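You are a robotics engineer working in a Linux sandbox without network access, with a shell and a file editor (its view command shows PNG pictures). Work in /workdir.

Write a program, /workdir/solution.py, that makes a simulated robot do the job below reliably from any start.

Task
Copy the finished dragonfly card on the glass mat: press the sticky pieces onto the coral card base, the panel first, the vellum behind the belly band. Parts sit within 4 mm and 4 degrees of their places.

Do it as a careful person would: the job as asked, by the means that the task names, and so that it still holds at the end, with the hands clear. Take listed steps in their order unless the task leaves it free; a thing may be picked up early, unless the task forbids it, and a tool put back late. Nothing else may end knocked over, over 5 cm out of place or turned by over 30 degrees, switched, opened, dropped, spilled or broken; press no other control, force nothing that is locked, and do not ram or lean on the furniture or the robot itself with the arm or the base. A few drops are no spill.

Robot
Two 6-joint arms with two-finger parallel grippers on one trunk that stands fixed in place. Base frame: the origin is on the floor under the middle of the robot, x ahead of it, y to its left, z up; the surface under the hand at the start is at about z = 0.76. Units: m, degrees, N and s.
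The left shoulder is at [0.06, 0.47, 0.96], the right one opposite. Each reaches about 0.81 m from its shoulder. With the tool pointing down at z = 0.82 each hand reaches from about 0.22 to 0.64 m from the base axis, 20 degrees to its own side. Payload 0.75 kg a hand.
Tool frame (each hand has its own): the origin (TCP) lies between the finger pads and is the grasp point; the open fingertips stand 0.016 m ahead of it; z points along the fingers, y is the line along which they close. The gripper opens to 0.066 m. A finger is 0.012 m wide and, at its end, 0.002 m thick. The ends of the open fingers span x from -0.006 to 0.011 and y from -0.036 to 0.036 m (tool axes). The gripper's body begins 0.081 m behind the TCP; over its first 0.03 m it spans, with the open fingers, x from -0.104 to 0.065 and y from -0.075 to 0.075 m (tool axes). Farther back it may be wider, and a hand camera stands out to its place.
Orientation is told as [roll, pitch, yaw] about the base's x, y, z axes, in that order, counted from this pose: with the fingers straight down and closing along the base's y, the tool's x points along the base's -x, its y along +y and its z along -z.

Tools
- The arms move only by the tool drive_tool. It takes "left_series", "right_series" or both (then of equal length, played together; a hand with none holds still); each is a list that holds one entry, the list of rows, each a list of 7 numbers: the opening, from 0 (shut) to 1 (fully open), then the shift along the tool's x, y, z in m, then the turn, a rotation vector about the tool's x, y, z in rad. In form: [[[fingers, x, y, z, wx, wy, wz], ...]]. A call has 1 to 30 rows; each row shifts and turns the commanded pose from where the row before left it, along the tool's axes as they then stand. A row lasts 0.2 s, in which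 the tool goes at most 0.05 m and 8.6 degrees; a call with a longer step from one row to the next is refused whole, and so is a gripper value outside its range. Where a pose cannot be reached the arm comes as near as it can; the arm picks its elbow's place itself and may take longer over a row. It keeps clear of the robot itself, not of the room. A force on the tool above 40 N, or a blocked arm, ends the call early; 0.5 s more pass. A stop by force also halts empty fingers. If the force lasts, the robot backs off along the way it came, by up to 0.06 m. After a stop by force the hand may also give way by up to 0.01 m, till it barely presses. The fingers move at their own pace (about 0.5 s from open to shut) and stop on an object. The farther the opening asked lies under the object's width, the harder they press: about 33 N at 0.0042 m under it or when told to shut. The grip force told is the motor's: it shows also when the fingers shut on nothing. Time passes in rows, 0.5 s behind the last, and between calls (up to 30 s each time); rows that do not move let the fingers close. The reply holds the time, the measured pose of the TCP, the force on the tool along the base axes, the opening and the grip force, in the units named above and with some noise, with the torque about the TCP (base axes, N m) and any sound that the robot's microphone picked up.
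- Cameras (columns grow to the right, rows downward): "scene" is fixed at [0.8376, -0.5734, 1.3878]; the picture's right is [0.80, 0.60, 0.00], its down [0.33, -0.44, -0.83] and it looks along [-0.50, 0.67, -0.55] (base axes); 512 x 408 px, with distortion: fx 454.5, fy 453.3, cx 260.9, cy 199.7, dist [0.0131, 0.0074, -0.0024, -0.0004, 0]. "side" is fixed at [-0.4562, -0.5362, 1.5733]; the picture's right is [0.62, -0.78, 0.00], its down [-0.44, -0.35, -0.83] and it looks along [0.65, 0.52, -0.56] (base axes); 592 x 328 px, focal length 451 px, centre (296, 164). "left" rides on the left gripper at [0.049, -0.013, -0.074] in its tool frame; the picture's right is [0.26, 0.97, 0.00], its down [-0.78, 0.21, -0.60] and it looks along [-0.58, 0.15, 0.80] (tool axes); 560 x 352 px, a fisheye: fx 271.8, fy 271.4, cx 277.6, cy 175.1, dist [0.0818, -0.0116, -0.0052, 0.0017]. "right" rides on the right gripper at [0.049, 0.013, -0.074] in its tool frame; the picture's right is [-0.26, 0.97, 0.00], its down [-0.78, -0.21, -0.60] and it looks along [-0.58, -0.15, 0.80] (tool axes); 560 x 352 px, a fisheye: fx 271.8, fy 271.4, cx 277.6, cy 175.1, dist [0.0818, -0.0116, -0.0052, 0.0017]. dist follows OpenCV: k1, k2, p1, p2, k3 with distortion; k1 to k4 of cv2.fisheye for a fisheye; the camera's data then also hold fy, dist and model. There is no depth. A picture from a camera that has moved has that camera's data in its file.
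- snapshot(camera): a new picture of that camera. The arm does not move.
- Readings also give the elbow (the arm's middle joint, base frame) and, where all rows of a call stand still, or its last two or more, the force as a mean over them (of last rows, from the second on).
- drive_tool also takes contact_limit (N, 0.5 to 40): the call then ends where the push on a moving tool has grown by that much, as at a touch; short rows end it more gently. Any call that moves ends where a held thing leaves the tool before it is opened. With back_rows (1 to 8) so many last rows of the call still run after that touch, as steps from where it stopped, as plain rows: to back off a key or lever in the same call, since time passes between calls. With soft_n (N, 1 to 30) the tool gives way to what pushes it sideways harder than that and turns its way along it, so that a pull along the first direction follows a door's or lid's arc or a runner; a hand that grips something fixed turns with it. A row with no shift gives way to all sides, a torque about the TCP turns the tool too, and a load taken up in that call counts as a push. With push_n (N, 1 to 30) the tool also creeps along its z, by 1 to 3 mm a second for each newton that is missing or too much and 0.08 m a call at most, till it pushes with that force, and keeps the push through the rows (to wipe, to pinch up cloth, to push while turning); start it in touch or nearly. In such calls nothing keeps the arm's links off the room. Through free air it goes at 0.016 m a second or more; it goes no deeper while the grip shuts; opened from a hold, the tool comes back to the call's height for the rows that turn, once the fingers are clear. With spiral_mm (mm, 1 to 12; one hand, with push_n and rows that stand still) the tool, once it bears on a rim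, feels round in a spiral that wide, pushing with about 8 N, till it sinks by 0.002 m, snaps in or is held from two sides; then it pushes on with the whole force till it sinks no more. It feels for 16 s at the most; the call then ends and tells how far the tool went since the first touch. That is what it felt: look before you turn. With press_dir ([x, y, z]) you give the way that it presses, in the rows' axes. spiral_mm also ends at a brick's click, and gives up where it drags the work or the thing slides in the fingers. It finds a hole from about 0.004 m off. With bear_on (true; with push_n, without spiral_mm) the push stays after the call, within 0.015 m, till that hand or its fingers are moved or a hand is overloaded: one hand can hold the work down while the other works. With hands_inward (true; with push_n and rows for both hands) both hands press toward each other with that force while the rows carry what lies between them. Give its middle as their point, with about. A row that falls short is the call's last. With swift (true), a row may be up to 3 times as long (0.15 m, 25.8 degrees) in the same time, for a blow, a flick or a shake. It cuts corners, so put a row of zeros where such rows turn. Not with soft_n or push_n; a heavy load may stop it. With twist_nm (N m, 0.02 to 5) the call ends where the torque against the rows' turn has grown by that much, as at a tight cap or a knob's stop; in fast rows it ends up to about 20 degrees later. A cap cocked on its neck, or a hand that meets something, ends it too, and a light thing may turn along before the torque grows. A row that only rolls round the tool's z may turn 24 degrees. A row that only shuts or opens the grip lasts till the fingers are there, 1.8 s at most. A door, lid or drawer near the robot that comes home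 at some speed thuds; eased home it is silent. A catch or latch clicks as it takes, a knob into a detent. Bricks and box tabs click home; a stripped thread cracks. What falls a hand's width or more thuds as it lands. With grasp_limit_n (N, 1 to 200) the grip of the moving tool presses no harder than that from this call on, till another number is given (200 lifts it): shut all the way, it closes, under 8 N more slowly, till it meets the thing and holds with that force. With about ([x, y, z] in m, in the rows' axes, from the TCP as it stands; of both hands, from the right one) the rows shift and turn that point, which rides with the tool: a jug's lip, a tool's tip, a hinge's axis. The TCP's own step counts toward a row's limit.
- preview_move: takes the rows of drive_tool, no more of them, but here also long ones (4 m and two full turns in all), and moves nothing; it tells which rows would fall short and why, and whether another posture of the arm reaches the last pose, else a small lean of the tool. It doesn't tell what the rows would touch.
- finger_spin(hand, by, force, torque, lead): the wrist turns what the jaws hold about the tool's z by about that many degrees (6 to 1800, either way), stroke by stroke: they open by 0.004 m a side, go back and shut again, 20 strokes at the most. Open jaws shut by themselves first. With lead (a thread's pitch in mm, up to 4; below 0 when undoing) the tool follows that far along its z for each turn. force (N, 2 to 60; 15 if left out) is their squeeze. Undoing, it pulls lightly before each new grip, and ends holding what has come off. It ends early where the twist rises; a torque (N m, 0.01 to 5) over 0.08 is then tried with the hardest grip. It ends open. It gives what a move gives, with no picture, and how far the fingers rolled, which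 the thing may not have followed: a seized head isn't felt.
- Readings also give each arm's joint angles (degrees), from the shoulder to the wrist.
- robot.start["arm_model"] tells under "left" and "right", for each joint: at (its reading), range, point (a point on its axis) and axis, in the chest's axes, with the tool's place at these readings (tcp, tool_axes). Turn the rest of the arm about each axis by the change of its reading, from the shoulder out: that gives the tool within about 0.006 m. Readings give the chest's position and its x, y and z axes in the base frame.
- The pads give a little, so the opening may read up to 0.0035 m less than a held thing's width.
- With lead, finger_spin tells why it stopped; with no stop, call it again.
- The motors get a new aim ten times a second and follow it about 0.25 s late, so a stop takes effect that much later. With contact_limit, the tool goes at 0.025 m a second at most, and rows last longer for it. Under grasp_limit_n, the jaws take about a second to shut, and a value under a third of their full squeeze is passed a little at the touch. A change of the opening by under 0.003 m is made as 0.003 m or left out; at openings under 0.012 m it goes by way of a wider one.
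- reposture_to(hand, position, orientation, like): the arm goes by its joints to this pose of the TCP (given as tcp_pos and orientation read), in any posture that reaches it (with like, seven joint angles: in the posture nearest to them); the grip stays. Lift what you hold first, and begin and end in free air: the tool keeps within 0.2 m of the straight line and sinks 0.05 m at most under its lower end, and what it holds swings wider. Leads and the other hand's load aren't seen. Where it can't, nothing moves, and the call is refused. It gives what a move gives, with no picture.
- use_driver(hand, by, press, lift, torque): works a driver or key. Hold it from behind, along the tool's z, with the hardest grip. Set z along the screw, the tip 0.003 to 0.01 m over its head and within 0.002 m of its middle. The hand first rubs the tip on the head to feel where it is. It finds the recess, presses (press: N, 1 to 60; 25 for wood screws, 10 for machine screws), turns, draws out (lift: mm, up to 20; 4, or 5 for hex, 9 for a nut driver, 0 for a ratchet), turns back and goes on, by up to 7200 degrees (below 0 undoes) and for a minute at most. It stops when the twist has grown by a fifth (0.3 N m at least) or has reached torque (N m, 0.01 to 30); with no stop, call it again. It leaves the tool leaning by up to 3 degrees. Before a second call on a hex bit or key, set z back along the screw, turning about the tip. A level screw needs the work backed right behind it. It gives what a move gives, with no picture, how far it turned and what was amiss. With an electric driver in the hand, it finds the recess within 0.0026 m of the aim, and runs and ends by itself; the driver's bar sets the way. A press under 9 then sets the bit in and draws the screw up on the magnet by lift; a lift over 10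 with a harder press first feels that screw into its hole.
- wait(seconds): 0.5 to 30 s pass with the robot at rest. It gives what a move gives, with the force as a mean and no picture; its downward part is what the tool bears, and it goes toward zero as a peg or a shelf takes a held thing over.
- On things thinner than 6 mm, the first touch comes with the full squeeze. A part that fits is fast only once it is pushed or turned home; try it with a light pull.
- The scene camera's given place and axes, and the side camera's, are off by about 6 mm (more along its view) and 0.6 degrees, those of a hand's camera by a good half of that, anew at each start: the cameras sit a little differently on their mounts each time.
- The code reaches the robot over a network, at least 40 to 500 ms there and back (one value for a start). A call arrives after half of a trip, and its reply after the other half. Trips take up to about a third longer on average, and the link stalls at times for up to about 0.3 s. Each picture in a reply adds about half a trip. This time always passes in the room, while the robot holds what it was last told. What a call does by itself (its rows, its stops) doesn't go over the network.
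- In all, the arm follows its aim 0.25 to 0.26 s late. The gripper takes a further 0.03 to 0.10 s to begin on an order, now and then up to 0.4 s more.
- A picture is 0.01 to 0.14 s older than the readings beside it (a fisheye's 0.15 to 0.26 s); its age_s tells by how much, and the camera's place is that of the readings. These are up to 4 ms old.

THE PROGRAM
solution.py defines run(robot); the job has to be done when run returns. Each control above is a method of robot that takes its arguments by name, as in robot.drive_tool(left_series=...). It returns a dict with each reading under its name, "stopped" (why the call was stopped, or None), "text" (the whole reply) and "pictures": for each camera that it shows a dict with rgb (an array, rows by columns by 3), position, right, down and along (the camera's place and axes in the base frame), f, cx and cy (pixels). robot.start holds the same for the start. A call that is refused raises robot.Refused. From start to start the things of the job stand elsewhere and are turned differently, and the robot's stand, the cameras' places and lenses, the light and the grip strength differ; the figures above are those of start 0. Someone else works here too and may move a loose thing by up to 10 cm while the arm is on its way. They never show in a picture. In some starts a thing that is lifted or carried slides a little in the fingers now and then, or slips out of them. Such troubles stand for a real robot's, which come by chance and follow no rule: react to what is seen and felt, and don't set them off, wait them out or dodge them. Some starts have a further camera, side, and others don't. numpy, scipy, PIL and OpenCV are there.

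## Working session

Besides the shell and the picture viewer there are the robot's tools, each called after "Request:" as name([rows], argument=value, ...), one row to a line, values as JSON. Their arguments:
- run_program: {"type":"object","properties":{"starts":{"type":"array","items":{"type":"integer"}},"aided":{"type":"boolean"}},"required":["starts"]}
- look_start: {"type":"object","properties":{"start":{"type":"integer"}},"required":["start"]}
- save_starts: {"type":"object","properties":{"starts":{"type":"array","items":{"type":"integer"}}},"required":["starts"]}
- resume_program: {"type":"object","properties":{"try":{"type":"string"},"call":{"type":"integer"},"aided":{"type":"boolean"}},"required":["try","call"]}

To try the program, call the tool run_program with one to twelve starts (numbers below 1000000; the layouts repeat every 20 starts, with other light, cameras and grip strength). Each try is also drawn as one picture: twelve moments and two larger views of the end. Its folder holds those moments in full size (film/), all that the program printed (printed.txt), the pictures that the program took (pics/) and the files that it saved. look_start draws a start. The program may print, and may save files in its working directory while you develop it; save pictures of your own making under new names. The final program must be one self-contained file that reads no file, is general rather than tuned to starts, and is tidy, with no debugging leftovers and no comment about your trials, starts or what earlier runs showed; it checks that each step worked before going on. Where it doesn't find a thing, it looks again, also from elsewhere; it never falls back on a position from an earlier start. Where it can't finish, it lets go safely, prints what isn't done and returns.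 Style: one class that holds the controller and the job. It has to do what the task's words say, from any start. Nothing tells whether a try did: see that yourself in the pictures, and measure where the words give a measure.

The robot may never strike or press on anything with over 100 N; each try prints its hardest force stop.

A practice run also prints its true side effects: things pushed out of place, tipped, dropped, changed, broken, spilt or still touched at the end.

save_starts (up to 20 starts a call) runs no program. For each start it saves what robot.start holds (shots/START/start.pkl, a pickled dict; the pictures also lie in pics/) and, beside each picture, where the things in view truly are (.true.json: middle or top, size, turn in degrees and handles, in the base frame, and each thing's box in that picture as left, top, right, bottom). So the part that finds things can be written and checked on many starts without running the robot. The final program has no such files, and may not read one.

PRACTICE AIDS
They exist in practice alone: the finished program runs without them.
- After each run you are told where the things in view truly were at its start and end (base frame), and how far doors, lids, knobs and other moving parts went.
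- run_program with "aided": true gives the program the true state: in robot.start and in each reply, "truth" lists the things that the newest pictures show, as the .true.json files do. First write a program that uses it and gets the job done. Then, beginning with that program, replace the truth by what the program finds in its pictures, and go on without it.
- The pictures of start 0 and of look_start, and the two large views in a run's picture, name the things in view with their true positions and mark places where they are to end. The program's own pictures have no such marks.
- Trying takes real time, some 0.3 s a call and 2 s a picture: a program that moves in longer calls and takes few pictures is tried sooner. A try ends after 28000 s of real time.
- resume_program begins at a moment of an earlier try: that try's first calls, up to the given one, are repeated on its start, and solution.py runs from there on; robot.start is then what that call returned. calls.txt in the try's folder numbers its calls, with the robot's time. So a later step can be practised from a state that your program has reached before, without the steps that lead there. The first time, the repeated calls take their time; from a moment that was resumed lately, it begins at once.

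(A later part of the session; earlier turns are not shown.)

```bash
cd /workdir && sed -n 700,1044p job.py; cat spy.py
```

```text
                             spread(10, 0.1, 0.05, 3)):
                if self.arms[hand].aligned:
                    return
                self.cross(hand, shift(z=45 * MM) @ self.where(name) @ leaning(hand))
                if self.align_camera(self.snap(hand)):
                    return self.survey(hand, name, self.where(name)[1, 3], height, *apart)
        raise RuntimeError(f'the {name} is not to be seen')

    def find_card(self):
        self.survey('right', 'card', self.where('card')[1, 3], CARD_TOP)

    def find_board(self):
        self.survey('right', 'board', self.where('card')[1, 3] - 0.24, BOARD_TOP)

    def see_card(self, view, reach=6):
        """The card has a little play on its platform, so it is fitted anew in each view of it."""
        self.loosen('card', spread(0.7, 0, 0, 0.2))
        return self.fit(self.without(view, *self.held()), self.things['card'], reach)

    def see(self, view, name):
        """Fit a part that lies where it is expected, or near by."""
        thing = self.things[name]
        view = self.without(view, *thing.overlaps)
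        span, swing, tilt = (0.01, 10, 0.5) if thing.holder == 'right' else (0.03, 40, 2)
        self.loosen(name, spread(1.5, 0.3, 0.2, 1.5))
        return (self.confirm(view, thing)
                or self.discover(view, name, self.where(name), (span, span), swing * DEG, spread(2, 0.7 * tilt, tilt, 3)))

    def look_at(self, name):
        """Look at a topper from close by, and at the card too if it lies there."""
        thing = self.things[name]
        self.cross('right', shift(z=35 * MM) @ levelled(thing.pose) @ turn(z=step_of(thing.grip)[5] / 2) @ leaning('right'))
        self.open_wide('right')
        view = self.snap('right')
        if self.over_card(name) and not self.see_card(view):
            on_card = inv(self.where('card')) @ thing.pose
            self.find_card()
            self.put(name, self.where('card') @ on_card, spread(2, 1, 1, 2))
            raise InterruptedError('the card was not where it had been')
        return self.see(view, name)

    def look_at_seat(self, name):
        self.put(name, self.where('board') @ self.things[name].seat, spread(1.5, 0.3, 0.1, 1.5))
        return self.look_at(name)

    def find_topper(self, name):
        """Look where it was last, then on its post wherever the board now stands, then all over the table."""
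        thing = self.things[name]
        if self.look_at_seat(name) if thing.taken_at is None else self.look_at(name):
            return
        last = thing.pose
        self.find_board()
        if self.look_at_seat(name):
            return
        swing = np.pi / 2 if len(thing.corners) == 4 else np.pi
        for view, spot in self.lookouts('right', last[1, 3]):
            for height in (CARD_TOP + PANEL_THICKNESS, (TABLE + BOARD_TOP) / 2):
                if self.discover(view, name, level(*spot, height + thing.thickness), (0.12, 0.14), swing,
                                 spread(3, 4, 3, 4)) and self.look_at(name):
                    return
        raise RuntimeError(f'the {name} is not to be seen')

    # ---------------------------------------------------------------- the panel

    @staticmethod
    def under_edge(panel, raised, pitch, opening, depth, hinge=PANEL_WIDTH):
        """The left hand with its lower finger under the panel's left edge, which is raised about a hinge line."""
        edge = panel @ shift(x=hinge * (1 - np.cos(raised)) - PANEL_WIDTH / 2, z=hinge * np.sin(raised) - PANEL_THICKNESS)
        return edge @ turn(z=-90 * DEG) @ turn(x=-90 * DEG - pitch) @ shift(-PAD_MIDDLE, -opening / 2, depth)

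    @staticmethod
    def tipped(panel, raised, hinge=PANEL_WIDTH):
        line = shift(x=hinge - PANEL_WIDTH / 2, z=-PANEL_THICKNESS)
        return panel @ line @ turn(y=raised) @ inv(line)

    def see_panel(self, reach):
        view = self.snap('left')
        if not self.fit(view, self.things['panel'], reach):
            raise InterruptedError('the panel was not where it had been')
        if reach > 9:
            self.see_card(self.without(view, 'panel'), reach)
        return self.where('panel')

    def pick_panel(self):
        """Slip a finger under the edge that juts out from its board, tip the panel up and pinch it."""
        opening, depth, hinge = 24 * MM, 10 * MM, PANEL_WIDTH - PANEL_OVERHANG
        self.open_wide('left')
        self.survey('left', 'panel', self.where('card')[1, 3] + 0.21, PANEL_TOP, 'card')
        self.line('left', self.where('panel') @ shift(0.06, 0, 0.14) @ leaning('left'))
        panel = self.see_panel(13)
        self.glide('left', self.inverse('left', shift(0, 0.02, 0.07) @ self.under_edge(panel, 0, 40 * DEG, opening, depth)))
        panel = self.see_panel(9)
        self.set_grip('left', opening)
        self.line('left', self.under_edge(panel, 0, PANEL_TILT, opening - 10 * MM, -12 * MM))
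        panel = self.see_panel(6)
        self.settle('left', self.under_edge(panel, 0, PANEL_TILT, opening - 6 * MM, -8 * MM))
        self.settle('left', self.under_edge(panel, 0, PANEL_TILT, opening - 4 * MM, depth))
        self.trace('left', [self.under_edge(panel, part * 18 * DEG, PANEL_TILT, opening, depth, hinge) for part in eased(9)])
        self.pinch_panel(self.under_edge(panel, PANEL_TILT, PANEL_TILT, PANEL_THICKNESS, depth, hinge),
                         self.tipped(panel, PANEL_TILT, hinge), 30 * MM)
        self.things['panel'].taken_at = self.stance('left')[0]

    def pinch_panel(self, pinch, panel, height):
        if self.set_grip('left', 0, 5) < 1 * MM:
            raise InterruptedError('the fingers missed the panel')
        self.put('panel', inv(pinch) @ panel, spread(3, 0.5, 1, 2), 'left')
        self.line('left', shift(z=height) @ pinch, 6 * MM)
        self.set_grip('left', 0, 15)

    def watch_panel(self):
        """See panel and card with the right hand's camera, which waits beside the card."""
        view = self.snap('right')
        return self.see(view, 'panel') and self.see_card(self.without(view, 'panel'), 4)

    def lay_panel(self, within):
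        """Set its right edge on the card and let it down on the lower finger; take it up again if it sits amiss."""
        panel, opening, pitch = self.things['panel'], 20 * MM, 50 * DEG

        def hovering(height):
            return shift(z=height) @ self.tipped(self.place_of('panel'), PANEL_TILT) @ inv(panel.pose)

        self.line('right', self.where('card') @ shift(0.09, 0, 0.14) @ leaning('right', 52 * DEG))
        if not self.see_card(self.without(self.snap('right'), 'panel'), 9):
            self.line('left', shift(z=panel.taken_at[2, 3] - self.stance('left')[0][2, 3]) @ self.stance('left')[0])
            self.line('left', panel.taken_at)
            self.find_card()
            return
        self.line('left', hovering(max(8 * MM, self.stance('left')[0][2, 3] - hovering(0)[2, 3])))
        self.line('left', hovering(8 * MM))
        for _ in range(2):
            seen = self.watch_panel()
            self.settle('left', hovering(5 * MM))
        if not seen:
            raise InterruptedError('panel and card were not seen together')
        self.alight('left', hovering(0))
        finger = carry(inv(panel.pose), np.array([PAD_MIDDLE, 0, 0]))
        flat, depth = self.place_of('panel') @ shift(y=finger[1]), finger[0] + PANEL_WIDTH / 2
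        low = np.arcsin((depth * np.sin(pitch) + 2 * MM) / PANEL_WIDTH)
        way = [self.under_edge(flat, PANEL_TILT + (low - PANEL_TILT) * part, PANEL_TILT + (pitch - PANEL_TILT) * part,
                               opening, depth) for part in np.r_[0, eased(16)]]
        self.set_grip('left', opening)
        self.put('panel', self.tipped(self.place_of('panel'), low), spread(2, 0.5, 0.4, 2))
        self.trace('left', way)
        if not (self.watch_panel() and self.in_place('panel', within)):
            miss = levelled(self.where('panel')) @ inv(levelled(self.tipped(self.place_of('panel'), low)))
            self.trace('left', way[::-1])
            self.pinch_panel(self.under_edge(flat, PANEL_TILT, PANEL_TILT, PANEL_THICKNESS, depth),
                             miss @ self.tipped(self.place_of('panel'), PANEL_TILT), 8 * MM)
            return
        self.set_grip('right', 0, GRIP_FORCE)
        self.touch(levelled(self.where('panel') @ shift(x=52 * MM)), 35 * DEG)
        with self.bearing_down('right', 2):
            self.line('left', shift(y=depth + 6 * MM) @ self.stance('left')[0], 2 * MM)
        self.put('panel', self.place_of('panel'), spread(2, 0.1, 0.05, 2))
        self.park('left')

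    def attach_panel(self, within):
        """Do the next thing that the panel needs; true once it is pressed on and seen in its place."""
        if not self.things['panel'].holder:
            if self.over_card('panel') and self.look_at('panel'):
                if not self.in_place('panel', 4):
                    raise RuntimeError('the panel has stuck beside its place')
                self.press('panel')
                return self.look_at('panel') and self.in_place('panel', 4)
            self.pick_panel()
        self.lay_panel(within - 0.5)
        return False

    # ---------------------------------------------------------------- the toppers

    def raised(self, name, pose, height, slant):
        """A hand's pose raised by so much; with a limp strip it goes aslant, so that the free end stays put."""
        along = levelled(self.where(name))[:3, 0] * (self.things[name].droop > 0)
        return shift(*-slant * height * along) @ shift(z=height) @ pose

    def pick(self, name):
        """Take a topper by two edges, leaning the hand so that it also suits the topper's place."""
        thing = self.things[name]

        def grip_at(pose, lean, depth=0.0):
            return levelled(pose) @ thing.grip @ shift(z=-depth) @ leaning('right', lean)

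        def strain(lean):
            goals = [grip_at(pose, lean) for pose in (thing.pose, self.place_of(name))]
            return sum(norm(gap(self.nearest('right', goal), goal)[3:]) for goal in goals) + abs(lean - 30 * DEG) / 10

        lean = min(np.radians([22, 26, 30, 33, 36]), key=strain)
        on_post = not self.over_card(name) and thing.pose[2, 3] > POST_TOP - 4 * MM
        self.set_grip('right', thing.width + (16 if on_post else 10) * MM)
        self.line('right', grip_at(thing.pose, lean, -12 * MM), 8 * MM)
        if not self.fit(self.snap('right'), thing):
            raise InterruptedError(f'the {name} was not where it had been')
        self.alight('right', grip_at(thing.pose, lean, thing.depth if on_post else thing.thickness + 0.5 * MM))
        if abs(self.set_grip('right', 0, GRIP_FORCE) - thing.width) > 2.5 * MM:
            raise InterruptedError(f'the fingers missed the {name}')
        # The jaws centre and square what they take, so only the rest of the hand's miss is kept.
        miss = step_of(inv(thing.pose @ thing.grip) @ self.stance('right')[0] @ inv(leaning('right', lean)))
        thing.taken_at = self.stance('right')[0]
        self.put(name, inv(thing.grip @ pose_of(miss * [1, 0, 1, 1, 1, 0]) @ leaning('right', lean)),
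                 spread(1, 0.5, 0.5, 1.5), 'right')
        self.set_grip('right', 0, HOLD_FORCE)
        if thing.droop:
            # The glue lets go of the post only to a slow peel.
            self.trace('right', [self.raised(name, thing.taken_at, z, 0.35) for z in np.linspace(0, 12 * MM, 36)])
        self.line('right', self.raised(name, thing.taken_at, 22 * MM + thing.droop + thing.depth / 2, 0.35), 3 * MM)

    def release_pose(self, name):
        """The hand over a held topper's place, with topper and fingertips just clear of the card."""
        thing, place = self.things[name], self.place_of(name)
        pose = self.nearest('right', place @ inv(thing.pose))
        pose = shift(*gap(pose @ thing.pose, place)[:2]) @ pose
        tips = carry(pose, np.outer([-1, 1], [0, thing.width / 2 + 5 * MM, 0]))
        lowest = min(tips[:, 2].min() - 0.7 * MM, carry(pose @ thing.pose, thing.points)[:, 2].min() - thing.thickness)
        return shift(z=place[2, 3] - thing.thickness + 0.8 * MM - lowest) @ pose

    def hover(self, name, height, slant, pace):
        """Bring a held topper over its place and check on the card."""
        self.line('right', self.raised(name, self.release_pose(name), height, slant), pace)
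        view = self.snap('right')
        if not self.see_card(view):
            self.find_card()
            raise InterruptedError('the card was not where it had been')
        return view

    def lay(self, name, within):
        """Look how the topper sits in the fingers, bring it down and let go, unless it has landed amiss."""
        thing = self.things[name]
        self.see(self.hover(name, 22 * MM + thing.droop, -0.1, 12 * MM), name)
        if thing.droop:
            # Its glue takes at the first touch, so the aim is settled before the hanging end comes down.
            self.hover(name, thing.droop, 0.3, 4 * MM)
            self.settle('right', self.raised(name, self.release_pose(name), thing.droop, 0.3))
            self.line('right', self.raised(name, self.release_pose(name), 2 * MM, 0.3), 3 * MM)
        else:
            self.see(self.hover(name, 9 * MM, 0, 4 * MM), name)
            self.alight('right', self.release_pose(name))
            if not self.in_place(name, within - 0.5):
                return self.rise('right', 15 * MM, 2 * MM)
        self.put(name, self.laid_flat(name), spread(1.5, 0.3, 0.5, 1.5))
        self.set_grip('right', thing.width + 8 * MM, HOLD_FORCE)
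        self.rise('right', 15 * MM)

    def touch(self, spot, lean=30 * DEG):
        goal = spot @ leaning('right', lean)
        if self.stance('right')[0][2, 3] < goal[2, 3] + 6 * MM:
            self.rise('right', 10 * MM)
        self.line('right', shift(z=12 * MM) @ goal)
        self.alight('right', shift(z=1 * MM) @ goal)

    def press(self, name):
        """Press with the shut fingertips, which must come to bear at the height of the part's top."""
        self.set_grip('right', 0, GRIP_FORCE)
        for spot in self.things[name].spots:
            spot = self.laid_flat(name) @ spot
            self.touch(spot)
            with self.bearing_down('right', PRESS_FORCE):
                self.now = self.robot.wait(seconds=1.5)
                sunk = spot[2, 3] - self.stance('right')[0][2, 3]
            if sunk > 3.5 * MM:
                raise InterruptedError(f'the fingertips did not bear on the {name}')

    def attach_topper(self, name, within):
        """Do the next thing that this topper needs; true once it is pressed on and seen in its place."""
        thing = self.things[name]
        if not thing.holder:
            self.find_topper(name)
            if self.in_place(name, LOOSEST if thing.droop else within):
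                self.press(name)
                return self.look_at(name) and self.in_place(name, LOOSEST)
            self.pick(name)
        self.lay(name, within)
        return False

    # ---------------------------------------------------------------- the job

    def park(self, hand):
        side = 1 if hand == 'left' else -1
        self.line(hand, shift(0, side * 0.02, 0.08) @ self.stance(hand)[0])
        self.glide(hand, self.inverse(hand, level(0.38, self.where('card')[1, 3] + 0.04 + side * 0.24, PARKED) @ leaning(hand)))

    def recover(self):
        """After a step that went wrong: note what has left the fingers, and draw empty hands back."""
        for name in self.held():
            thing = self.things[name]
            if self.now[thing.holder + '_gripper_width'] < max(thing.width - 3 * MM, 0.5 * MM):
                pose = levelled(self.where(name))
                self.put(name, shift(z=CARD_TOP + thing.thickness - pose[2, 3]) @ pose, spread(3, 5, 2, 3))
        busy = [self.things[name].holder for name in self.held()]
        if 'right' not in busy:
            self.set_grip('right', self.now['right_gripper_width'] + 8 * MM, HOLD_FORCE)
            self.rise('right', 25 * MM)
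        if 'left' not in busy and self.stance('left')[0][2, 3] < LOOKOUT - 0.05:
            self.set_grip('left', 20 * MM)
            self.line('left', shift(y=25 * MM) @ self.stance('left')[0], 2 * MM)
            self.park('left')

    def attach(self, name):
        troubled = False
        for attempt in range(TRIES):
            within = min(TIGHTEST + 0.25 * max(0, attempt - 1), LOOSEST)
            try:
                if troubled:
                    self.recover()
                troubled = False
                if self.attach_panel(within) if name == 'panel' else self.attach_topper(name, within):
                    return
            except InterruptedError as trouble:
                print(f'Working on the {name}: {trouble}.')
                troubled = True
        raise RuntimeError(f'the {name} could not be brought to its place')

    def give_up(self):
        """Set down what is held where it was taken, and let go."""
        self.recover()
        for name in self.held():
            thing = self.things[name]
            hand, home = thing.holder, thing.taken_at
            self.line(hand, shift(z=home[2, 3] + 25 * MM + thing.droop - self.stance(hand)[0][2, 3]) @ self.stance(hand)[0])
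            self.line(hand, shift(z=25 * MM + thing.droop) @ home)
            self.line(hand, home, 3 * MM)
            self.put(name, self.where(name), spread(3, 3, 2, 3))
            self.recover()

    def work(self):
        to_do = list(PARTS)
        try:
            self.reposture('left', level(0.38, 0.3, PARKED) @ leaning('left'))
            self.reposture('right', level(0.39, -0.03, LOOKOUT) @ leaning('right'))
            self.find_card()
            while to_do:
                if to_do[0] == 'vellum':
                    self.find_board()
                self.attach(to_do[0])
                to_do.pop(0)
            print('The card is finished.')
        except (RuntimeError, InterruptedError, self.robot.Refused) as trouble:
            print(f'Stopped: {trouble}. Not done: {", ".join(to_do)}.')
            with suppress(InterruptedError, self.robot.Refused):
                self.give_up()
        with suppress(InterruptedError, self.robot.Refused):
            self.park('right')


def run(robot):
    CardMaker(robot).work()


# ======== development wrapper ========
import pickle, copy, traceback, glob, sys
np.set_printoptions(precision=2, suppress=True, linewidth=200)
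TN={'card':'coral card base','board':'topper board','panel':'embossed coral panel','vellum':'vellum strip','band':'pearled belly band','label':'sentiment label','butterfly':'die-cut butterfly','small dragonfly':'small dragonfly','large dragonfly':'large dragonfly'}
def show(T): return np.r_[T[:3,3]*1e3,Rotation.from_matrix(T[:3,:3]).as_euler('xyz',degrees=True)]
def mmdeg(g): return np.r_[g[:3]/MM,g[3:]/DEG]
def fmt(v,p=1): return '['+' '.join(f'{x:.{p}f}' for x in v)+']'
def overlay(m,view,things,k=1.5):
    im=cv2.resize(view.lens['rgb'],None,fx=k,fy=k,interpolation=cv2.INTER_CUBIC)
    for t in things:
        t=m.things[t] if isinstance(t,str) else t
        for u in m.project(view,carry(inv(m.camera(view))@m.seen_at(view,t),t.points)):
            cv2.circle(im,tuple(int(round(v*k+(k-1)/2)) for v in u),1,(0,255,0),-1)
    return im
def state(m): return dict(arms=copy.deepcopy({h:{k:v for k,v in vars(a).items() if k in('aim','grip','slack','slack_doubt','offsets','mount','aligned')} for h,a in m.arms.items()}),
    things=copy.deepcopy({n:{k:v for k,v in vars(t).items() if k not in('points','tangents','normals','corners','spots','seat','grip','place','name','width','depth','droop','thickness','colour','reach','overlaps','sides')} for n,t in m.things.items()}),doubt=m.doubt.astype(np.float64))
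class Spy:
    def __init__(s,robot): s.r=robot; s.start=robot.start; s.Refused=robot.Refused; s.log=[('start',{},robot.start,None)]; s.m=None; s.truth={}; s.notes=[]; s.note(robot.start)
    def note(s,r):
        for t in r.get('truth') or []:
            o=s.truth.get(t['name']); s.truth[t['name']]=t
            if o and t['name'] in('topper board','card platform','panel board') and norm(np.subtract(o['centre'],t['centre']))>.004: s.say('TRUTH MOVED',t['name'],o['centre'],o['yaw'],t['centre'],t['yaw'],loud=True)
    def say(s,*a,loud=False):
        line=f'{len(s.log)-1} '+' '.join(str(x) for x in a); s.notes.append(line)
        if loud: print(line)
    def tr(s,n):
        t=s.truth.get(TN[n]); return t and f"T{t['centre']} {t['yaw']} t{t['tilt']}"
    def __getattr__(s,n):
        def call(**kw):
            r=getattr(s.r,n)(**kw)
            st=state(s.m) if s.m else None
            if st and n!='snapshot' and len(s.log)%1: st['doubt']=None
            s.log.append((n,kw,r,st)); s.note(r)
            if r.get('stopped'): s.say('STOPPED',r['stopped'])
            return r
        return call
    def dump(s):
        pickle.dump(s.log,open('log.pkl','wb')); open('notes.txt','w').write('\n'.join(s.notes)+'\n')
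class Dev(CardMaker):
    keep=True
    def say(m,*a,**k): m.robot.say(*a,**k)
    def support(m,edges,whole):
        view,thing=m.cur,edges.thing
        m.last=CardMaker.support(edges,whole); m.shot=overlay(m,view,[thing]) if m.keep else None; m.lastpose=m.seen_at(view,thing); return m.last
    def fit(m,view,thing,*a,**k):
        m.cur=view; before=m.seen_at(view,thing); ok=super().fit(view,thing,*a,**k); n=thing.name
        m.say('  fit',view.hand[0],n,'ok' if ok else 'FAIL','%.2f'%m.last,fmt(show(m.lastpose)),'d',fmt(mmdeg(step_of(inv(before)@m.lastpose))),m.robot.tr(n) if n in TN else '')
        if m.keep: cv2.imwrite('o%03d_%s%s.jpg'%(len(m.robot.log)-1,n[:5].strip(),'' if ok else '_FAIL'),m.shot[...,::-1])
        return ok
    def alight(m,h,goal):
        i=len(m.robot.log); super().alight(h,goal); m.say('  alight',len(m.robot.log)-i,fmt(mmdeg(gap(goal,m.stance(h)[0]))))
    def in_place(m,n,within):
        ok=super().in_place(n,within); m.say(' in_place',n,ok,fmt(mmdeg(step_of(inv(m.place_of(n))@m.where(n))))); return ok
    def set_grip(m,h,o,*a,**k):
        w=super().set_grip(h,o,*a,**k); m.say('  grip',h[0],'%.1f'%(o/MM),'->',w,m.now[h+'_grasp_force']); return w
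    @contextmanager
    def bearing_down(m,h,F):
        T=m.stance(h)[0]
        with super().bearing_down(h,F):
            yield
            m.say('  bear',F,fmt(mmdeg(gap(T,m.stance(h)[0]))),'z %.1f'%((m.stance(h)[0][2,3]-m.where('card')[2,3])/MM),m.now.get(h+'_mean force'))
    def recover(m):
        m.say('RECOVER'); super().recover()
for _n in ('attach','peel','pick','lay','press','find_topper','survey','pick_panel','lay_panel','park'):
    def _w(n):
        def f(m,*a,**k): m.say(n,*[x for x in a if isinstance(x,str)],'t=%.0f'%m.now['time_s']); return getattr(CardMaker,n)(m,*a,**k)
        return f
    if hasattr(CardMaker,_n): setattr(Dev,_n,_w(_n))
def load(run):
    d=sorted(glob.glob(f'/workdir/runs/{run}*'))[0]; L=pickle.load(open(d+'/log.pkl','rb'))
    spy=Spy(SimpleNamespace(start=L[0][2],Refused=KeyError)); m=Dev(spy); m.keep=False; spy.m=m; return L,m
def restore(m,L,i,j=None):
    m.now=[r for n,k,r,s in L[:i+1] if 'left_tcp_pos' in r][-1]; st=copy.deepcopy(L[i if j is None else j][3])
    for h,a in m.arms.items(): vars(a).update(st['arms'][h])
    for n,t in st['things'].items(): vars(m.things[n]).update({k:v for k,v in t.items() if k!='colour'})
    m.doubt=st['doubt']
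    if L[i][0]=='snapshot' and L[i][1]['camera'] in HANDS:
        h=L[i][1]['camera']; return m.make_view(h,L[i][2]['pictures'][h])
def snaps(L): return [i for i,l in enumerate(L) if l[0]=='snapshot']
def resume(robot,run,i):
    L,m=load(run); spy=Spy(robot); spy.m=m; m.robot=spy; m.keep=True; restore(m,L,i+1 if i+1<len(L) else i); spy.log=L[:i+1]
    for h,a in m.arms.items(): a.aim,a.grip=L[i][3]['arms'][h]['aim'],L[i][3]['arms'][h]['grip']
    for l in L[:i+1]: spy.note(l[2])
    if 'left_tcp_pos' in robot.start: m.now=robot.start
    else: m.now=[r for n,k,r,s in L[:i+1] if 'left_tcp_pos' in r][-1]
    return spy,m
def verdict(spy):
    c=spy.truth.get(TN['card']); out=[]
    if not c: return ''
    C=shift(*c['centre'])@turn(z=c['yaw']*DEG)
    for n in PARTS:
        t=spy.truth.get(TN[n])
        if t: d=carry(inv(C),np.array(t['centre']))[:2]/MM-PARTS[n]['place'][:2]; out.append(f"{n[:5]}({d[0]:.0f},{d[1]:.0f},{t['yaw']-c['yaw']:.0f})")
    return ' '.join(out)
_print=print
def run(robot):
    global print
    spy=Spy(robot); m=Dev(spy); spy.m=m
    def print(*a): 'TRUTH' in str(a) or spy.notes.append(f'{len(spy.log)-1} PRINT '+' '.join(map(str,a))); _print(len(spy.log)-1,*a)
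    try: m.work()
    finally: spy.dump(); _print(len(spy.log),'calls',m.now['time_s'],'s',verdict(spy))
```

```bash
cd /workdir && cp job.py job_v4.py && cat job.py spy.py > solution.py && python -c "import solution" && cat summ.py
```

```text
import sys,glob,re,collections
for d in sorted(sum((glob.glob(f'/workdir/runs/{a}*') for a in sys.argv[1:]),[])):
    try: N=open(d+'/notes.txt').read().split('\n')
    except: continue
    picks=collections.Counter(re.search(r'pick (.*) t=',l).group(1)[:5] for l in N if re.search(r'\d pick .* t=',l))
    lays=collections.Counter(re.search(r'lay[ _](.*) t=',l).group(1)[:5] for l in N if re.search(r'\d lay[ _].* t=',l))
    pr=collections.Counter(re.search(r'press (.*) t=',l).group(1)[:5] for l in N if re.search(r'\d press .* t=',l))
    fails=[' '.join(l.split()[:1]+l.split()[3:4]+[l.split('FAIL')[1].split()[0]]) for l in N if 'FAIL' in l]
    print(d.split('/')[-1],'picks',{k:v for k,v in picks.items() if v>1},'lays',{k:v for k,v in lays.items() if v>1},'press',{k:v for k,v in pr.items() if v>1},'| '+'; '.join(fails))
```

Request:
run_program(starts=[12,13,14,15,16,17,19], aided=true)

```text
start 12: the program ran to its end; ended at 388 s after 205 calls; force stops 0; side effects: dc panel is still touched; picture: runs/052_start12/film.png
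truly, at the start (base frame, m): embossed coral panel middle [0.36, 0.224, 0.799], turned -90.0 degrees; vellum strip middle [0.293, -0.24, 0.782], turned -82.0 degrees; pearled belly band middle [0.347, -0.232, 0.783], turned -82.0 degrees; sentiment label middle [0.41, -0.279, 0.783], turned -82.0 degrees; die-cut butterfly middle [0.332, -0.334, 0.784], turned -82.0 degrees; small dragonfly middle [0.458, -0.27, 0.784], turned -82.0 degrees; large dragonfly middle [0.415, -0.171, 0.784], turned -82.0 degrees; coral card base middle [0.385, 0.0, 0.777], turned -90.0 degrees; card platform middle [0.385, 0.0, 0.769], turned -90.0 degrees; panel board middle [0.36, 0.224, 0.779], turned -90.0 degrees; topper board middle [0.367, -0.23, 0.771], turned -82.0 degrees; orange card flap middle [0.636, -0.068, 0.768], turned to -0.0 degrees (shut 0.0, open 178.0); pink dye pad lid middle [0.594, -0.201, 0.778], turned -65.0 degrees; pink dye ink pad middle [0.594, -0.201, 0.773], turned -65.0 degrees; dragonfly greeting card front middle [0.695, 0.057, 0.771], turned to -0.0 degrees (shut 0.0, open 178.0); dragonfly greeting card middle [0.695, 0.057, 0.769], turned -83.0 degrees
truly, at the end (base frame, m): embossed coral panel middle [0.37, 0.273, 0.935], turned 96.0 degrees; vellum strip middle [0.293, -0.24, 0.782], turned -82.0 degrees; pearled belly band middle [0.347, -0.232, 0.783], turned -82.0 degrees; sentiment label middle [0.41, -0.279, 0.783], turned -82.0 degrees; die-cut butterfly middle [0.332, -0.334, 0.784], turned -82.0 degrees; small dragonfly middle [0.458, -0.27, 0.784], turned -82.0 degrees; large dragonfly middle [0.415, -0.171, 0.784], turned -82.0 degrees; panel board middle [0.36, 0.224, 0.779], turned -90.0 degrees; topper board middle [0.367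, -0.23, 0.771], turned -82.0 degrees; pink dye pad lid middle [0.594, -0.201, 0.778], turned -65.0 degrees; coral card base middle [0.386, -0.001, 0.777], turned -90.0 degrees; yellow blending tool middle [0.56, -0.355, 0.796], turned -90.0 degrees; pink dye ink pad middle [0.594, -0.201, 0.773], turned -65.0 degrees; card platform middle [0.385, 0.0, 0.769], turned -90.0 degrees; coral dye pad lid middle [0.612, -0.238, 0.778], turned -65.0 degrees; pink blending tool middle [0.63, -0.355, 0.796], turned -90.0 degrees
truly, parts that move: orange card flap turns from 0 (shut) to 178 (open) degrees: -0 at the start, -0 to -0 on the way, -0 at the end; dragonfly greeting card front turns from 0 (shut) to 178 (open) degrees: -0 at the start, -0 to -0 on the way, -0 at the end; leaf folder flap turns from 0 (shut) to 178 (open) degrees: -0 at the start, -0 to -0 on the way, -0 at the end; peach card blank front turns from 0 (shut) to 178 (open) degrees: 2.4 at the start, 2.4 to 2.4 on the way, 2.4 at the end; flower folder flap turns from 0 (shut) to 178 (open) degrees: -0 at the start, -0 to -0 on the way, -0 at the end
191 Stopped: the panel could not be brought to its place. Not done: panel, vellum, band, large dragonfly, label, small dragonfly, butterfly.
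206 calls 388.0 s panel(-274,-16,187) vellu(239,-49,8) band(231,5,8) large(198,57,8) label(244,-25,8) small(237,60,8) butte(364,-111,8)

start 13: the program ran to its end; ended at 1000 s after 461 calls; force stops 0; side effects: none; picture: runs/052_start13/film.png
truly, at the start (base frame, m): embossed coral panel middle [0.369, 0.197, 0.799], turned -90.0 degrees; vellum strip middle [0.284, -0.247, 0.782], turned -94.0 degrees; pearled belly band middle [0.339, -0.25, 0.783], turned -94.0 degrees; sentiment label middle [0.391, -0.308, 0.783], turned -94.0 degrees; die-cut butterfly middle [0.303, -0.346, 0.784], turned -94.0 degrees; small dragonfly middle [0.44, -0.309, 0.784], turned -94.0 degrees; large dragonfly middle [0.418, -0.203, 0.784], turned -94.0 degrees; coral card base middle [0.385, 0.0, 0.777], turned -90.0 degrees; card platform middle [0.385, 0.0, 0.769], turned -90.0 degrees; panel board middle [0.369, 0.197, 0.779], turned -90.0 degrees; yellow blending tool middle [0.56, -0.355, 0.796], turned -90.0 degrees; wooden stamp middle [0.535, -0.455, 0.772], turned -82.0 degrees; topper board middle [0.359, -0.251, 0.771], turned -94.0 degrees; wooden stamp middle [0.6, -0.44, 0.772], turned -96.0 degrees; pink blending tool middle [0.63, -0.355, 0.796], turned -90.0 degrees; coral dye pad lid middle [0.606, -0.244, 0.778], turned -66.0 degrees
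truly, at the end (base frame, m): embossed coral panel middle [0.386, -0.002, 0.779], turned -90.0 degrees; vellum strip middle [0.341, -0.001, 0.78], turned -89.0 degrees; pearled belly band middle [0.341, -0.001, 0.781], turned -89.0 degrees; sentiment label middle [0.433, -0.037, 0.781], turned -90.0 degrees; die-cut butterfly middle [0.442, 0.03, 0.782], turned -90.0 degrees; small dragonfly middle [0.396, -0.034, 0.782], turned -90.0 degrees; large dragonfly middle [0.357, 0.026, 0.784], turned -90.0 degrees; topper board middle [0.361, -0.251, 0.771], turned -93.0 degrees; panel board middle [0.368, 0.197, 0.779], turned -90.0 degrees; coral card base middle [0.385, -0.002, 0.777], turned -90.0 degrees; pink dye pad lid middle [0.589, -0.207, 0.778], turned -66.0 degrees; pink dye ink pad middle [0.589, -0.207, 0.773], turned -66.0 degrees; card platform middle [0.385, -0.002, 0.769], turned -90.0 degrees; yellow blending tool middle [0.56, -0.355, 0.796], turned -90.0 degrees; coral dye pad lid middle [0.606, -0.244, 0.778], turned -66.0 degrees; coral dye ink pad middle [0.606, -0.244, 0.773], turned -66.0 degrees
truly, parts that move: orange card flap turns from 0 (shut) to 178 (open) degrees: -0 at the start, -0 to -0 on the way, -0 at the end; leaf folder flap turns from 0 (shut) to 178 (open) degrees: -0 at the start, -0 to -0 on the way, -0 at the end; peach card blank front turns from 0 (shut) to 178 (open) degrees: 2.4 at the start, 2.4 to 2.4 on the way, 2.4 at the end; dragonfly greeting card front turns from 0 (shut) to 178 (open) degrees: -0 at the start, -0 to -0 on the way, -0 at the end
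459 The card is finished.
462 calls 1000.3 s panel(0,1,0) vellu(-1,0,1) band(-1,0,1) large(0,0,0) label(1,-1,0) small(0,-1,0) butte(-1,-0,0)

start 14: the program ran to its end; ended at 879 s after 456 calls; force stops 0; side effects: none; picture: runs/052_start14/film.png
truly, at the start (base frame, m): embossed coral panel middle [0.382, 0.209, 0.799], turned -89.0 degrees; vellum strip middle [0.273, -0.213, 0.782], turned -91.0 degrees; pearled belly band middle [0.328, -0.214, 0.783], turned -91.0 degrees; sentiment label middle [0.382, -0.269, 0.783], turned -91.0 degrees; die-cut butterfly middle [0.297, -0.312, 0.784], turned -91.0 degrees; small dragonfly middle [0.431, -0.268, 0.784], turned -91.0 degrees; large dragonfly middle [0.405, -0.163, 0.784], turned -91.0 degrees; coral card base middle [0.385, 0.0, 0.777], turned -90.0 degrees; card platform middle [0.385, 0.0, 0.769], turned -90.0 degrees; yellow blending tool middle [0.56, -0.355, 0.796], turned -90.0 degrees; panel board middle [0.382, 0.209, 0.779], turned -89.0 degrees; topper board middle [0.348, -0.214, 0.771], turned -91.0 degrees; pink dye pad lid middle [0.599, -0.213, 0.778], turned -65.0 degrees; pink blending tool middle [0.63, -0.355, 0.796], turned -90.0 degrees; coral dye pad lid middle [0.617, -0.25, 0.778], turned -65.0 degrees; wooden stamp middle [0.535, -0.455, 0.772], turned -82.0 degrees
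truly, at the end (base frame, m): embossed coral panel middle [0.386, -0.004, 0.779], turned -91.0 degrees; vellum strip middle [0.34, -0.001, 0.78], turned -90.0 degrees; pearled belly band middle [0.341, -0.001, 0.781], turned -90.0 degrees; sentiment label middle [0.435, -0.036, 0.781], turned -90.0 degrees; die-cut butterfly middle [0.443, 0.03, 0.782], turned -89.0 degrees; small dragonfly middle [0.398, -0.034, 0.782], turned -89.0 degrees; large dragonfly middle [0.356, 0.027, 0.783], turned -89.0 degrees; topper board middle [0.352, -0.214, 0.771], turned -90.0 degrees; panel board middle [0.382, 0.209, 0.779], turned -89.0 degrees; coral card base middle [0.385, -0.002, 0.777], turned -90.0 degrees; pink dye pad lid middle [0.599, -0.213, 0.778], turned -65.0 degrees; card platform middle [0.385, -0.001, 0.769], turned -90.0 degrees; yellow blending tool middle [0.56, -0.355, 0.796], turned -90.0 degrees; pink dye ink pad middle [0.599, -0.213, 0.773], turned -65.0 degrees; coral dye pad lid middle [0.617, -0.25, 0.778], turned -65.0 degrees; pink blending tool middle [0.63, -0.355, 0.796], turned -90.0 degrees
truly, parts that move: orange card flap turns from 0 (shut) to 178 (open) degrees: -0 at the start, -0 to -0 on the way, -0 at the end; peach card blank front turns from 0 (shut) to 178 (open) degrees: 2.4 at the start, 2.4 to 2.4 on the way, 2.4 at the end; leaf folder flap turns from 0 (shut) to 178 (open) degrees: -0 at the start, -0 to -0 on the way, -0 at the end; flower folder flap turns from 0 (shut) to 178 (open) degrees: -0 at the start, -0 to -0 on the way, -0 at the end; dragonfly greeting card front turns from 0 (shut) to 178 (open) degrees: -0 at the start, -0 to -0 on the way, -0 at the end
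454 The card is finished.
457 calls 878.8 s panel(2,1,-1) vellu(-1,-1,0) band(-1,0,0) large(-0,-1,1) label(-0,1,0) small(0,1,1) butte(-1,1,1)

start 15: the program ran to its end; ended at 749 s after 335 calls; force stops 0; side effects: none; picture: runs/052_start15/film.png
truly, at the start (base frame, m): embossed coral panel middle [0.368, 0.329, 0.799], turned -93.0 degrees; vellum strip middle [0.282, -0.134, 0.782], turned -90.0 degrees; pearled belly band middle [0.337, -0.134, 0.783], turned -90.0 degrees; sentiment label middle [0.392, -0.189, 0.783], turned -90.0 degrees; die-cut butterfly middle [0.307, -0.232, 0.784], turned -90.0 degrees; small dragonfly middle [0.441, -0.186, 0.784], turned -90.0 degrees; large dragonfly middle [0.413, -0.082, 0.784], turned -90.0 degrees; coral card base middle [0.385, 0.1, 0.777], turned -90.0 degrees; topper board middle [0.357, -0.134, 0.771], turned -90.0 degrees; card platform middle [0.385, 0.1, 0.769], turned -90.0 degrees; panel board middle [0.368, 0.329, 0.779], turned -93.0 degrees; pink dye pad lid middle [0.588, -0.115, 0.778], turned -65.0 degrees; yellow blending tool middle [0.56, -0.255, 0.796], turned -90.0 degrees; pink dye ink pad middle [0.588, -0.115, 0.773], turned -65.0 degrees; coral dye pad lid middle [0.605, -0.152, 0.778], turned -65.0 degrees; coral dye ink pad middle [0.605, -0.152, 0.773], turned -65.0 degrees
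truly, at the end (base frame, m): embossed coral panel middle [0.399, 0.099, 0.779], turned -88.0 degrees; vellum strip middle [0.358, 0.102, 0.781], turned -90.0 degrees; pearled belly band middle [0.337, -0.133, 0.783], turned -90.0 degrees; sentiment label middle [0.392, -0.188, 0.783], turned -90.0 degrees; die-cut butterfly middle [0.307, -0.232, 0.784], turned -90.0 degrees; small dragonfly middle [0.441, -0.186, 0.784], turned -90.0 degrees; large dragonfly middle [0.413, -0.082, 0.784], turned -90.0 degrees; panel board middle [0.368, 0.329, 0.779], turned -93.0 degrees; topper board middle [0.357, -0.133, 0.771], turned -90.0 degrees; pink dye pad lid middle [0.588, -0.115, 0.778], turned -65.0 degrees; coral card base middle [0.399, 0.099, 0.777], turned -90.0 degrees; pink dye ink pad middle [0.588, -0.115, 0.773], turned -65.0 degrees; card platform middle [0.385, 0.099, 0.769], turned -90.0 degrees; yellow blending tool middle [0.56, -0.255, 0.796], turned -90.0 degrees; coral dye pad lid middle [0.605, -0.152, 0.778], turned -65.0 degrees; coral dye ink pad middle [0.605, -0.152, 0.773], turned -65.0 degrees
truly, parts that move: leaf folder flap turns from 0 (shut) to 178 (open) degrees: -0 at the start, -0 to -0 on the way, -0 at the end; flower folder flap turns from 0 (shut) to 178 (open) degrees: -0 at the start, -0 to -0 on the way, -0 at the end; orange card flap turns from 0 (shut) to 178 (open) degrees: -0 at the start, -0 to -0 on the way, -0 at the end; peach card blank front turns from 0 (shut) to 178 (open) degrees: 2.4 at the start, 2.4 to 2.4 on the way, 2.4 at the end; dragonfly greeting card front turns from 0 (shut) to 178 (open) degrees: -0 at the start, -0 to -0 on the way, -0 at the end
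152 Working on the vellum: the fingers missed the vellum.
166 Working on the vellum: stopped in row 8 (right hand): the held thing left the tool; the commanded pose is now the measured one.
184 Working on the vellum: stopped in row 7 (right hand): the held thing left the tool; the commanded pose is now the measured one.
267 Working on the vellum: stopped in row 30 (right hand): the held thing left the tool; the commanded pose is now the measured one.
280 Working on the vellum: stopped in row 22 (right hand): the held thing left the tool; the commanded pose is now the measured one.
297 Working on the vellum: stopped in row 8 (right hand): the held thing left the tool; the commanded pose is now the measured one.
316 Working on the vellum: stopped in row 17 (right hand): the held thing left the tool; the commanded pose is now the measured one.
331 Working on the vellum: stopped in row 24 (right hand): the held thing left the tool; the commanded pose is now the measured one.
331 Stopped: the vellum could not be brought to its place. Not done: vellum, band, large dragonfly, label, small dragonfly, butterfly.
336 calls 748.4 s panel(0,0,2) vellu(-3,3,0) band(232,-18,0) large(210,42,0) label(253,-56,0) small(253,30,0) butte(362,-149,0)

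start 16: the program ran to its end; ended at 722 s after 342 calls; force stops 0; side effects: none; picture: runs/052_start16/film.png
truly, at the start (base frame, m): embossed coral panel middle [0.366, 0.215, 0.799], turned -95.0 degrees; vellum strip middle [0.284, -0.253, 0.782], turned -90.0 degrees; pearled belly band middle [0.339, -0.253, 0.783], turned -90.0 degrees; sentiment label middle [0.394, -0.308, 0.783], turned -90.0 degrees; die-cut butterfly middle [0.309, -0.351, 0.784], turned -90.0 degrees; small dragonfly middle [0.443, -0.305, 0.784], turned -90.0 degrees; large dragonfly middle [0.414, -0.201, 0.784], turned -90.0 degrees; yellow blending tool middle [0.56, -0.355, 0.796], turned -90.0 degrees; wooden stamp middle [0.535, -0.455, 0.772], turned -82.0 degrees; topper board middle [0.359, -0.253, 0.771], turned -90.0 degrees; coral card base middle [0.385, 0.0, 0.777], turned -90.0 degrees; wooden stamp middle [0.6, -0.44, 0.772], turned -96.0 degrees; pink blending tool middle [0.63, -0.355, 0.796], turned -90.0 degrees; card platform middle [0.385, 0.0, 0.769], turned -90.0 degrees; coral dye pad lid middle [0.617, -0.242, 0.778], turned -65.0 degrees; coral dye ink pad middle [0.617, -0.242, 0.773], turned -65.0 degrees
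truly, at the end (base frame, m): embossed coral panel middle [0.39, 0.001, 0.78], turned -86.0 degrees; vellum strip middle [0.346, 0.002, 0.782], turned -85.0 degrees; pearled belly band middle [0.34, -0.253, 0.783], turned -90.0 degrees; sentiment label middle [0.395, -0.308, 0.783], turned -90.0 degrees; die-cut butterfly middle [0.31, -0.352, 0.784], turned -90.0 degrees; small dragonfly middle [0.444, -0.305, 0.784], turned -90.0 degrees; large dragonfly middle [0.416, -0.201, 0.784], turned -90.0 degrees; topper board middle [0.36, -0.253, 0.771], turned -90.0 degrees; panel board middle [0.366, 0.215, 0.779], turned -95.0 degrees; pink dye pad lid middle [0.6, -0.205, 0.778], turned -65.0 degrees; coral card base middle [0.391, 0.001, 0.778], turned -86.0 degrees; yellow blending tool middle [0.56, -0.355, 0.796], turned -90.0 degrees; pink dye ink pad middle [0.6, -0.205, 0.773], turned -65.0 degrees; card platform middle [0.385, -0.001, 0.769], turned -90.0 degrees; coral dye pad lid middle [0.617, -0.242, 0.778], turned -65.0 degrees; coral dye ink pad middle [0.617, -0.242, 0.773], turned -65.0 degrees
truly, parts that move: orange card flap turns from 0 (shut) to 178 (open) degrees: -0 at the start, -0 to -0 on the way, -0 at the end; peach card blank front turns from 0 (shut) to 178 (open) degrees: 2.4 at the start, 2.4 to 2.4 on the way, 2.4 at the end; leaf folder flap turns from 0 (shut) to 178 (open) degrees: -0 at the start, -0 to -0 on the way, -0 at the end; dragonfly greeting card front turns from 0 (shut) to 178 (open) degrees: -0 at the start, -0 to -0 on the way, -0 at the end
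212 Working on the vellum: the fingers missed the vellum.
231 Working on the vellum: stopped in row 13 (right hand): the held thing left the tool; the commanded pose is now the measured one.
247 Working on the vellum: stopped in row 22 (right hand): the held thing left the tool; the commanded pose is now the measured one.
266 Working on the vellum: stopped in row 7 (right hand): the held thing left the tool; the commanded pose is now the measured one.
285 Working on the vellum: the fingers missed the vellum.
303 Working on the vellum: stopped in row 8 (right hand): the held thing left the tool; the commanded pose is now the measured one.
319 Working on the vellum: the fingers missed the vellum.
338 Working on the vellum: stopped in row 13 (right hand): the held thing left the tool; the commanded pose is now the measured one.
338 Stopped: the vellum could not be brought to its place. Not done: vellum, band, large dragonfly, label, small dragonfly, butterfly.
343 calls 721.5 s panel(-0,-1,0) vellu(-4,-1,1) band(250,-25,-4) large(232,39,-4) label(274,-66,-4) small(277,20,-4) butte(377,-163,-4)

start 17: the program ran to its end; ended at 988 s after 473 calls; force stops 0; side effects: none; picture: runs/052_start17/film.png
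truly, at the start (base frame, m): embossed coral panel middle [0.367, 0.274, 0.799], turned -90.0 degrees; vellum strip middle [0.287, -0.173, 0.782], turned -83.0 degrees; pearled belly band middle [0.341, -0.167, 0.783], turned -83.0 degrees; sentiment label middle [0.402, -0.215, 0.783], turned -83.0 degrees; die-cut butterfly middle [0.323, -0.268, 0.784], turned -83.0 degrees; small dragonfly middle [0.451, -0.206, 0.784], turned -83.0 degrees; large dragonfly middle [0.411, -0.106, 0.784], turned -83.0 degrees; coral card base middle [0.385, 0.1, 0.777], turned -90.0 degrees; card platform middle [0.385, 0.1, 0.769], turned -90.0 degrees; panel board middle [0.367, 0.274, 0.779], turned -90.0 degrees; topper board middle [0.361, -0.164, 0.771], turned -83.0 degrees; yellow blending tool middle [0.56, -0.255, 0.796], turned -90.0 degrees; wooden stamp middle [0.535, -0.355, 0.772], turned -82.0 degrees; pink dye pad lid middle [0.593, -0.107, 0.778], turned -65.0 degrees; orange card flap middle [0.635, 0.026, 0.768], turned to -0.0 degrees (shut 0.0, open 178.0); coral dye pad lid middle [0.61, -0.144, 0.778], turned -65.0 degrees
truly, at the end (base frame, m): embossed coral panel middle [0.384, 0.097, 0.779], turned -91.0 degrees; vellum strip middle [0.34, 0.098, 0.78], turned -90.0 degrees; pearled belly band middle [0.342, 0.098, 0.781], turned -90.0 degrees; sentiment label middle [0.435, 0.063, 0.781], turned -90.0 degrees; die-cut butterfly middle [0.441, 0.128, 0.782], turned -89.0 degrees; small dragonfly middle [0.396, 0.065, 0.782], turned -89.0 degrees; large dragonfly middle [0.358, 0.127, 0.783], turned -90.0 degrees; topper board middle [0.363, -0.162, 0.771], turned -83.0 degrees; panel board middle [0.367, 0.274, 0.779], turned -90.0 degrees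; pink dye pad lid middle [0.593, -0.107, 0.778], turned -65.0 degrees; coral card base middle [0.385, 0.098, 0.777], turned -90.0 degrees; pink dye ink pad middle [0.593, -0.107, 0.773], turned -65.0 degrees; yellow blending tool middle [0.56, -0.255, 0.796], turned -90.0 degrees; card platform middle [0.385, 0.099, 0.769], turned -90.0 degrees; coral dye pad lid middle [0.61, -0.144, 0.778], turned -65.0 degrees; coral dye ink pad middle [0.61, -0.144, 0.773], turned -65.0 degrees
truly, parts that move: orange card flap turns from 0 (shut) to 178 (open) degrees: -0 at the start, -0 to -0 on the way, -0 at the end; leaf folder flap turns from 0 (shut) to 178 (open) degrees: -0 at the start, -0 to -0 on the way, -0 at the end; flower folder flap turns from 0 (shut) to 178 (open) degrees: -0 at the start, -0 to -0 on the way, -0 at the end; peach card blank front turns from 0 (shut) to 178 (open) degrees: 2.4 at the start, 2.4 to 2.4 on the way, 2.4 at the end; dragonfly greeting card front turns from 0 (shut) to 178 (open) degrees: -0 at the start, -0 to -0 on the way, -0 at the end
471 The card is finished.
474 calls 987.5 s panel(1,-1,-1) vellu(0,-1,0) band(0,1,0) large(-0,1,0) label(1,1,0) small(1,-1,1) butte(1,-1,1)

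start 19: the program ran to its end; ended at 922 s after 461 calls; force stops 0; side effects: none; picture: runs/052_start19/film.png
truly, at the start (base frame, m): embossed coral panel middle [0.351, 0.301, 0.799], turned -87.0 degrees; vellum strip middle [0.291, -0.188, 0.782], turned -84.0 degrees; pearled belly band middle [0.346, -0.183, 0.783], turned -84.0 degrees; sentiment label middle [0.406, -0.232, 0.783], turned -84.0 degrees; die-cut butterfly middle [0.326, -0.284, 0.784], turned -84.0 degrees; small dragonfly middle [0.455, -0.225, 0.784], turned -84.0 degrees; large dragonfly middle [0.417, -0.124, 0.784], turned -84.0 degrees; topper board middle [0.366, -0.181, 0.771], turned -84.0 degrees; coral card base middle [0.385, 0.1, 0.777], turned -90.0 degrees; card platform middle [0.385, 0.1, 0.769], turned -90.0 degrees; yellow blending tool middle [0.56, -0.255, 0.796], turned -90.0 degrees; pink dye pad lid middle [0.589, -0.107, 0.778], turned -66.0 degrees; panel board middle [0.351, 0.301, 0.779], turned -87.0 degrees; pink dye ink pad middle [0.589, -0.107, 0.773], turned -66.0 degrees; coral dye pad lid middle [0.606, -0.144, 0.778], turned -66.0 degrees; coral dye ink pad middle [0.606, -0.144, 0.773], turned -66.0 degrees
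truly, at the end (base frame, m): embossed coral panel middle [0.384, 0.098, 0.779], turned -91.0 degrees; vellum strip middle [0.339, 0.098, 0.78], turned -89.0 degrees; pearled belly band middle [0.34, 0.099, 0.781], turned -90.0 degrees; sentiment label middle [0.433, 0.064, 0.781], turned -90.0 degrees; die-cut butterfly middle [0.442, 0.129, 0.782], turned -90.0 degrees; small dragonfly middle [0.396, 0.065, 0.782], turned -89.0 degrees; large dragonfly middle [0.358, 0.127, 0.783], turned -90.0 degrees; panel board middle [0.351, 0.302, 0.779], turned -87.0 degrees; topper board middle [0.367, -0.181, 0.771], turned -84.0 degrees; pink dye pad lid middle [0.589, -0.107, 0.778], turned -66.0 degrees; coral card base middle [0.384, 0.098, 0.777], turned -90.0 degrees; pink dye ink pad middle [0.589, -0.107, 0.773], turned -66.0 degrees; yellow blending tool middle [0.56, -0.255, 0.796], turned -90.0 degrees; card platform middle [0.385, 0.099, 0.769], turned -90.0 degrees; coral dye pad lid middle [0.606, -0.144, 0.778], turned -66.0 degrees; coral dye ink pad middle [0.606, -0.144, 0.773], turned -66.0 degrees
truly, parts that move: leaf folder flap turns from 0 (shut) to 178 (open) degrees: -0 at the start, -0 to -0 on the way, -0 at the end; flower folder flap turns from 0 (shut) to 178 (open) degrees: -0 at the start, -0 to -0 on the way, -0 at the end; orange card flap turns from 0 (shut) to 178 (open) degrees: -0 at the start, -0 to -0 on the way, -0 at the end; peach card blank front turns from 0 (shut) to 178 (open) degrees: 2.4 at the start, 2.4 to 2.4 on the way, 2.4 at the end; dragonfly greeting card front turns from 0 (shut) to 178 (open) degrees: -0 at the start, -0 to -0 on the way, -0 at the end
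459 The card is finished.
462 calls 922.0 s panel(0,0,-1) vellu(-0,-1,1) band(-1,0,0) large(-0,2,0) label(-0,0,0) small(1,0,1) butte(-0,1,0)
```

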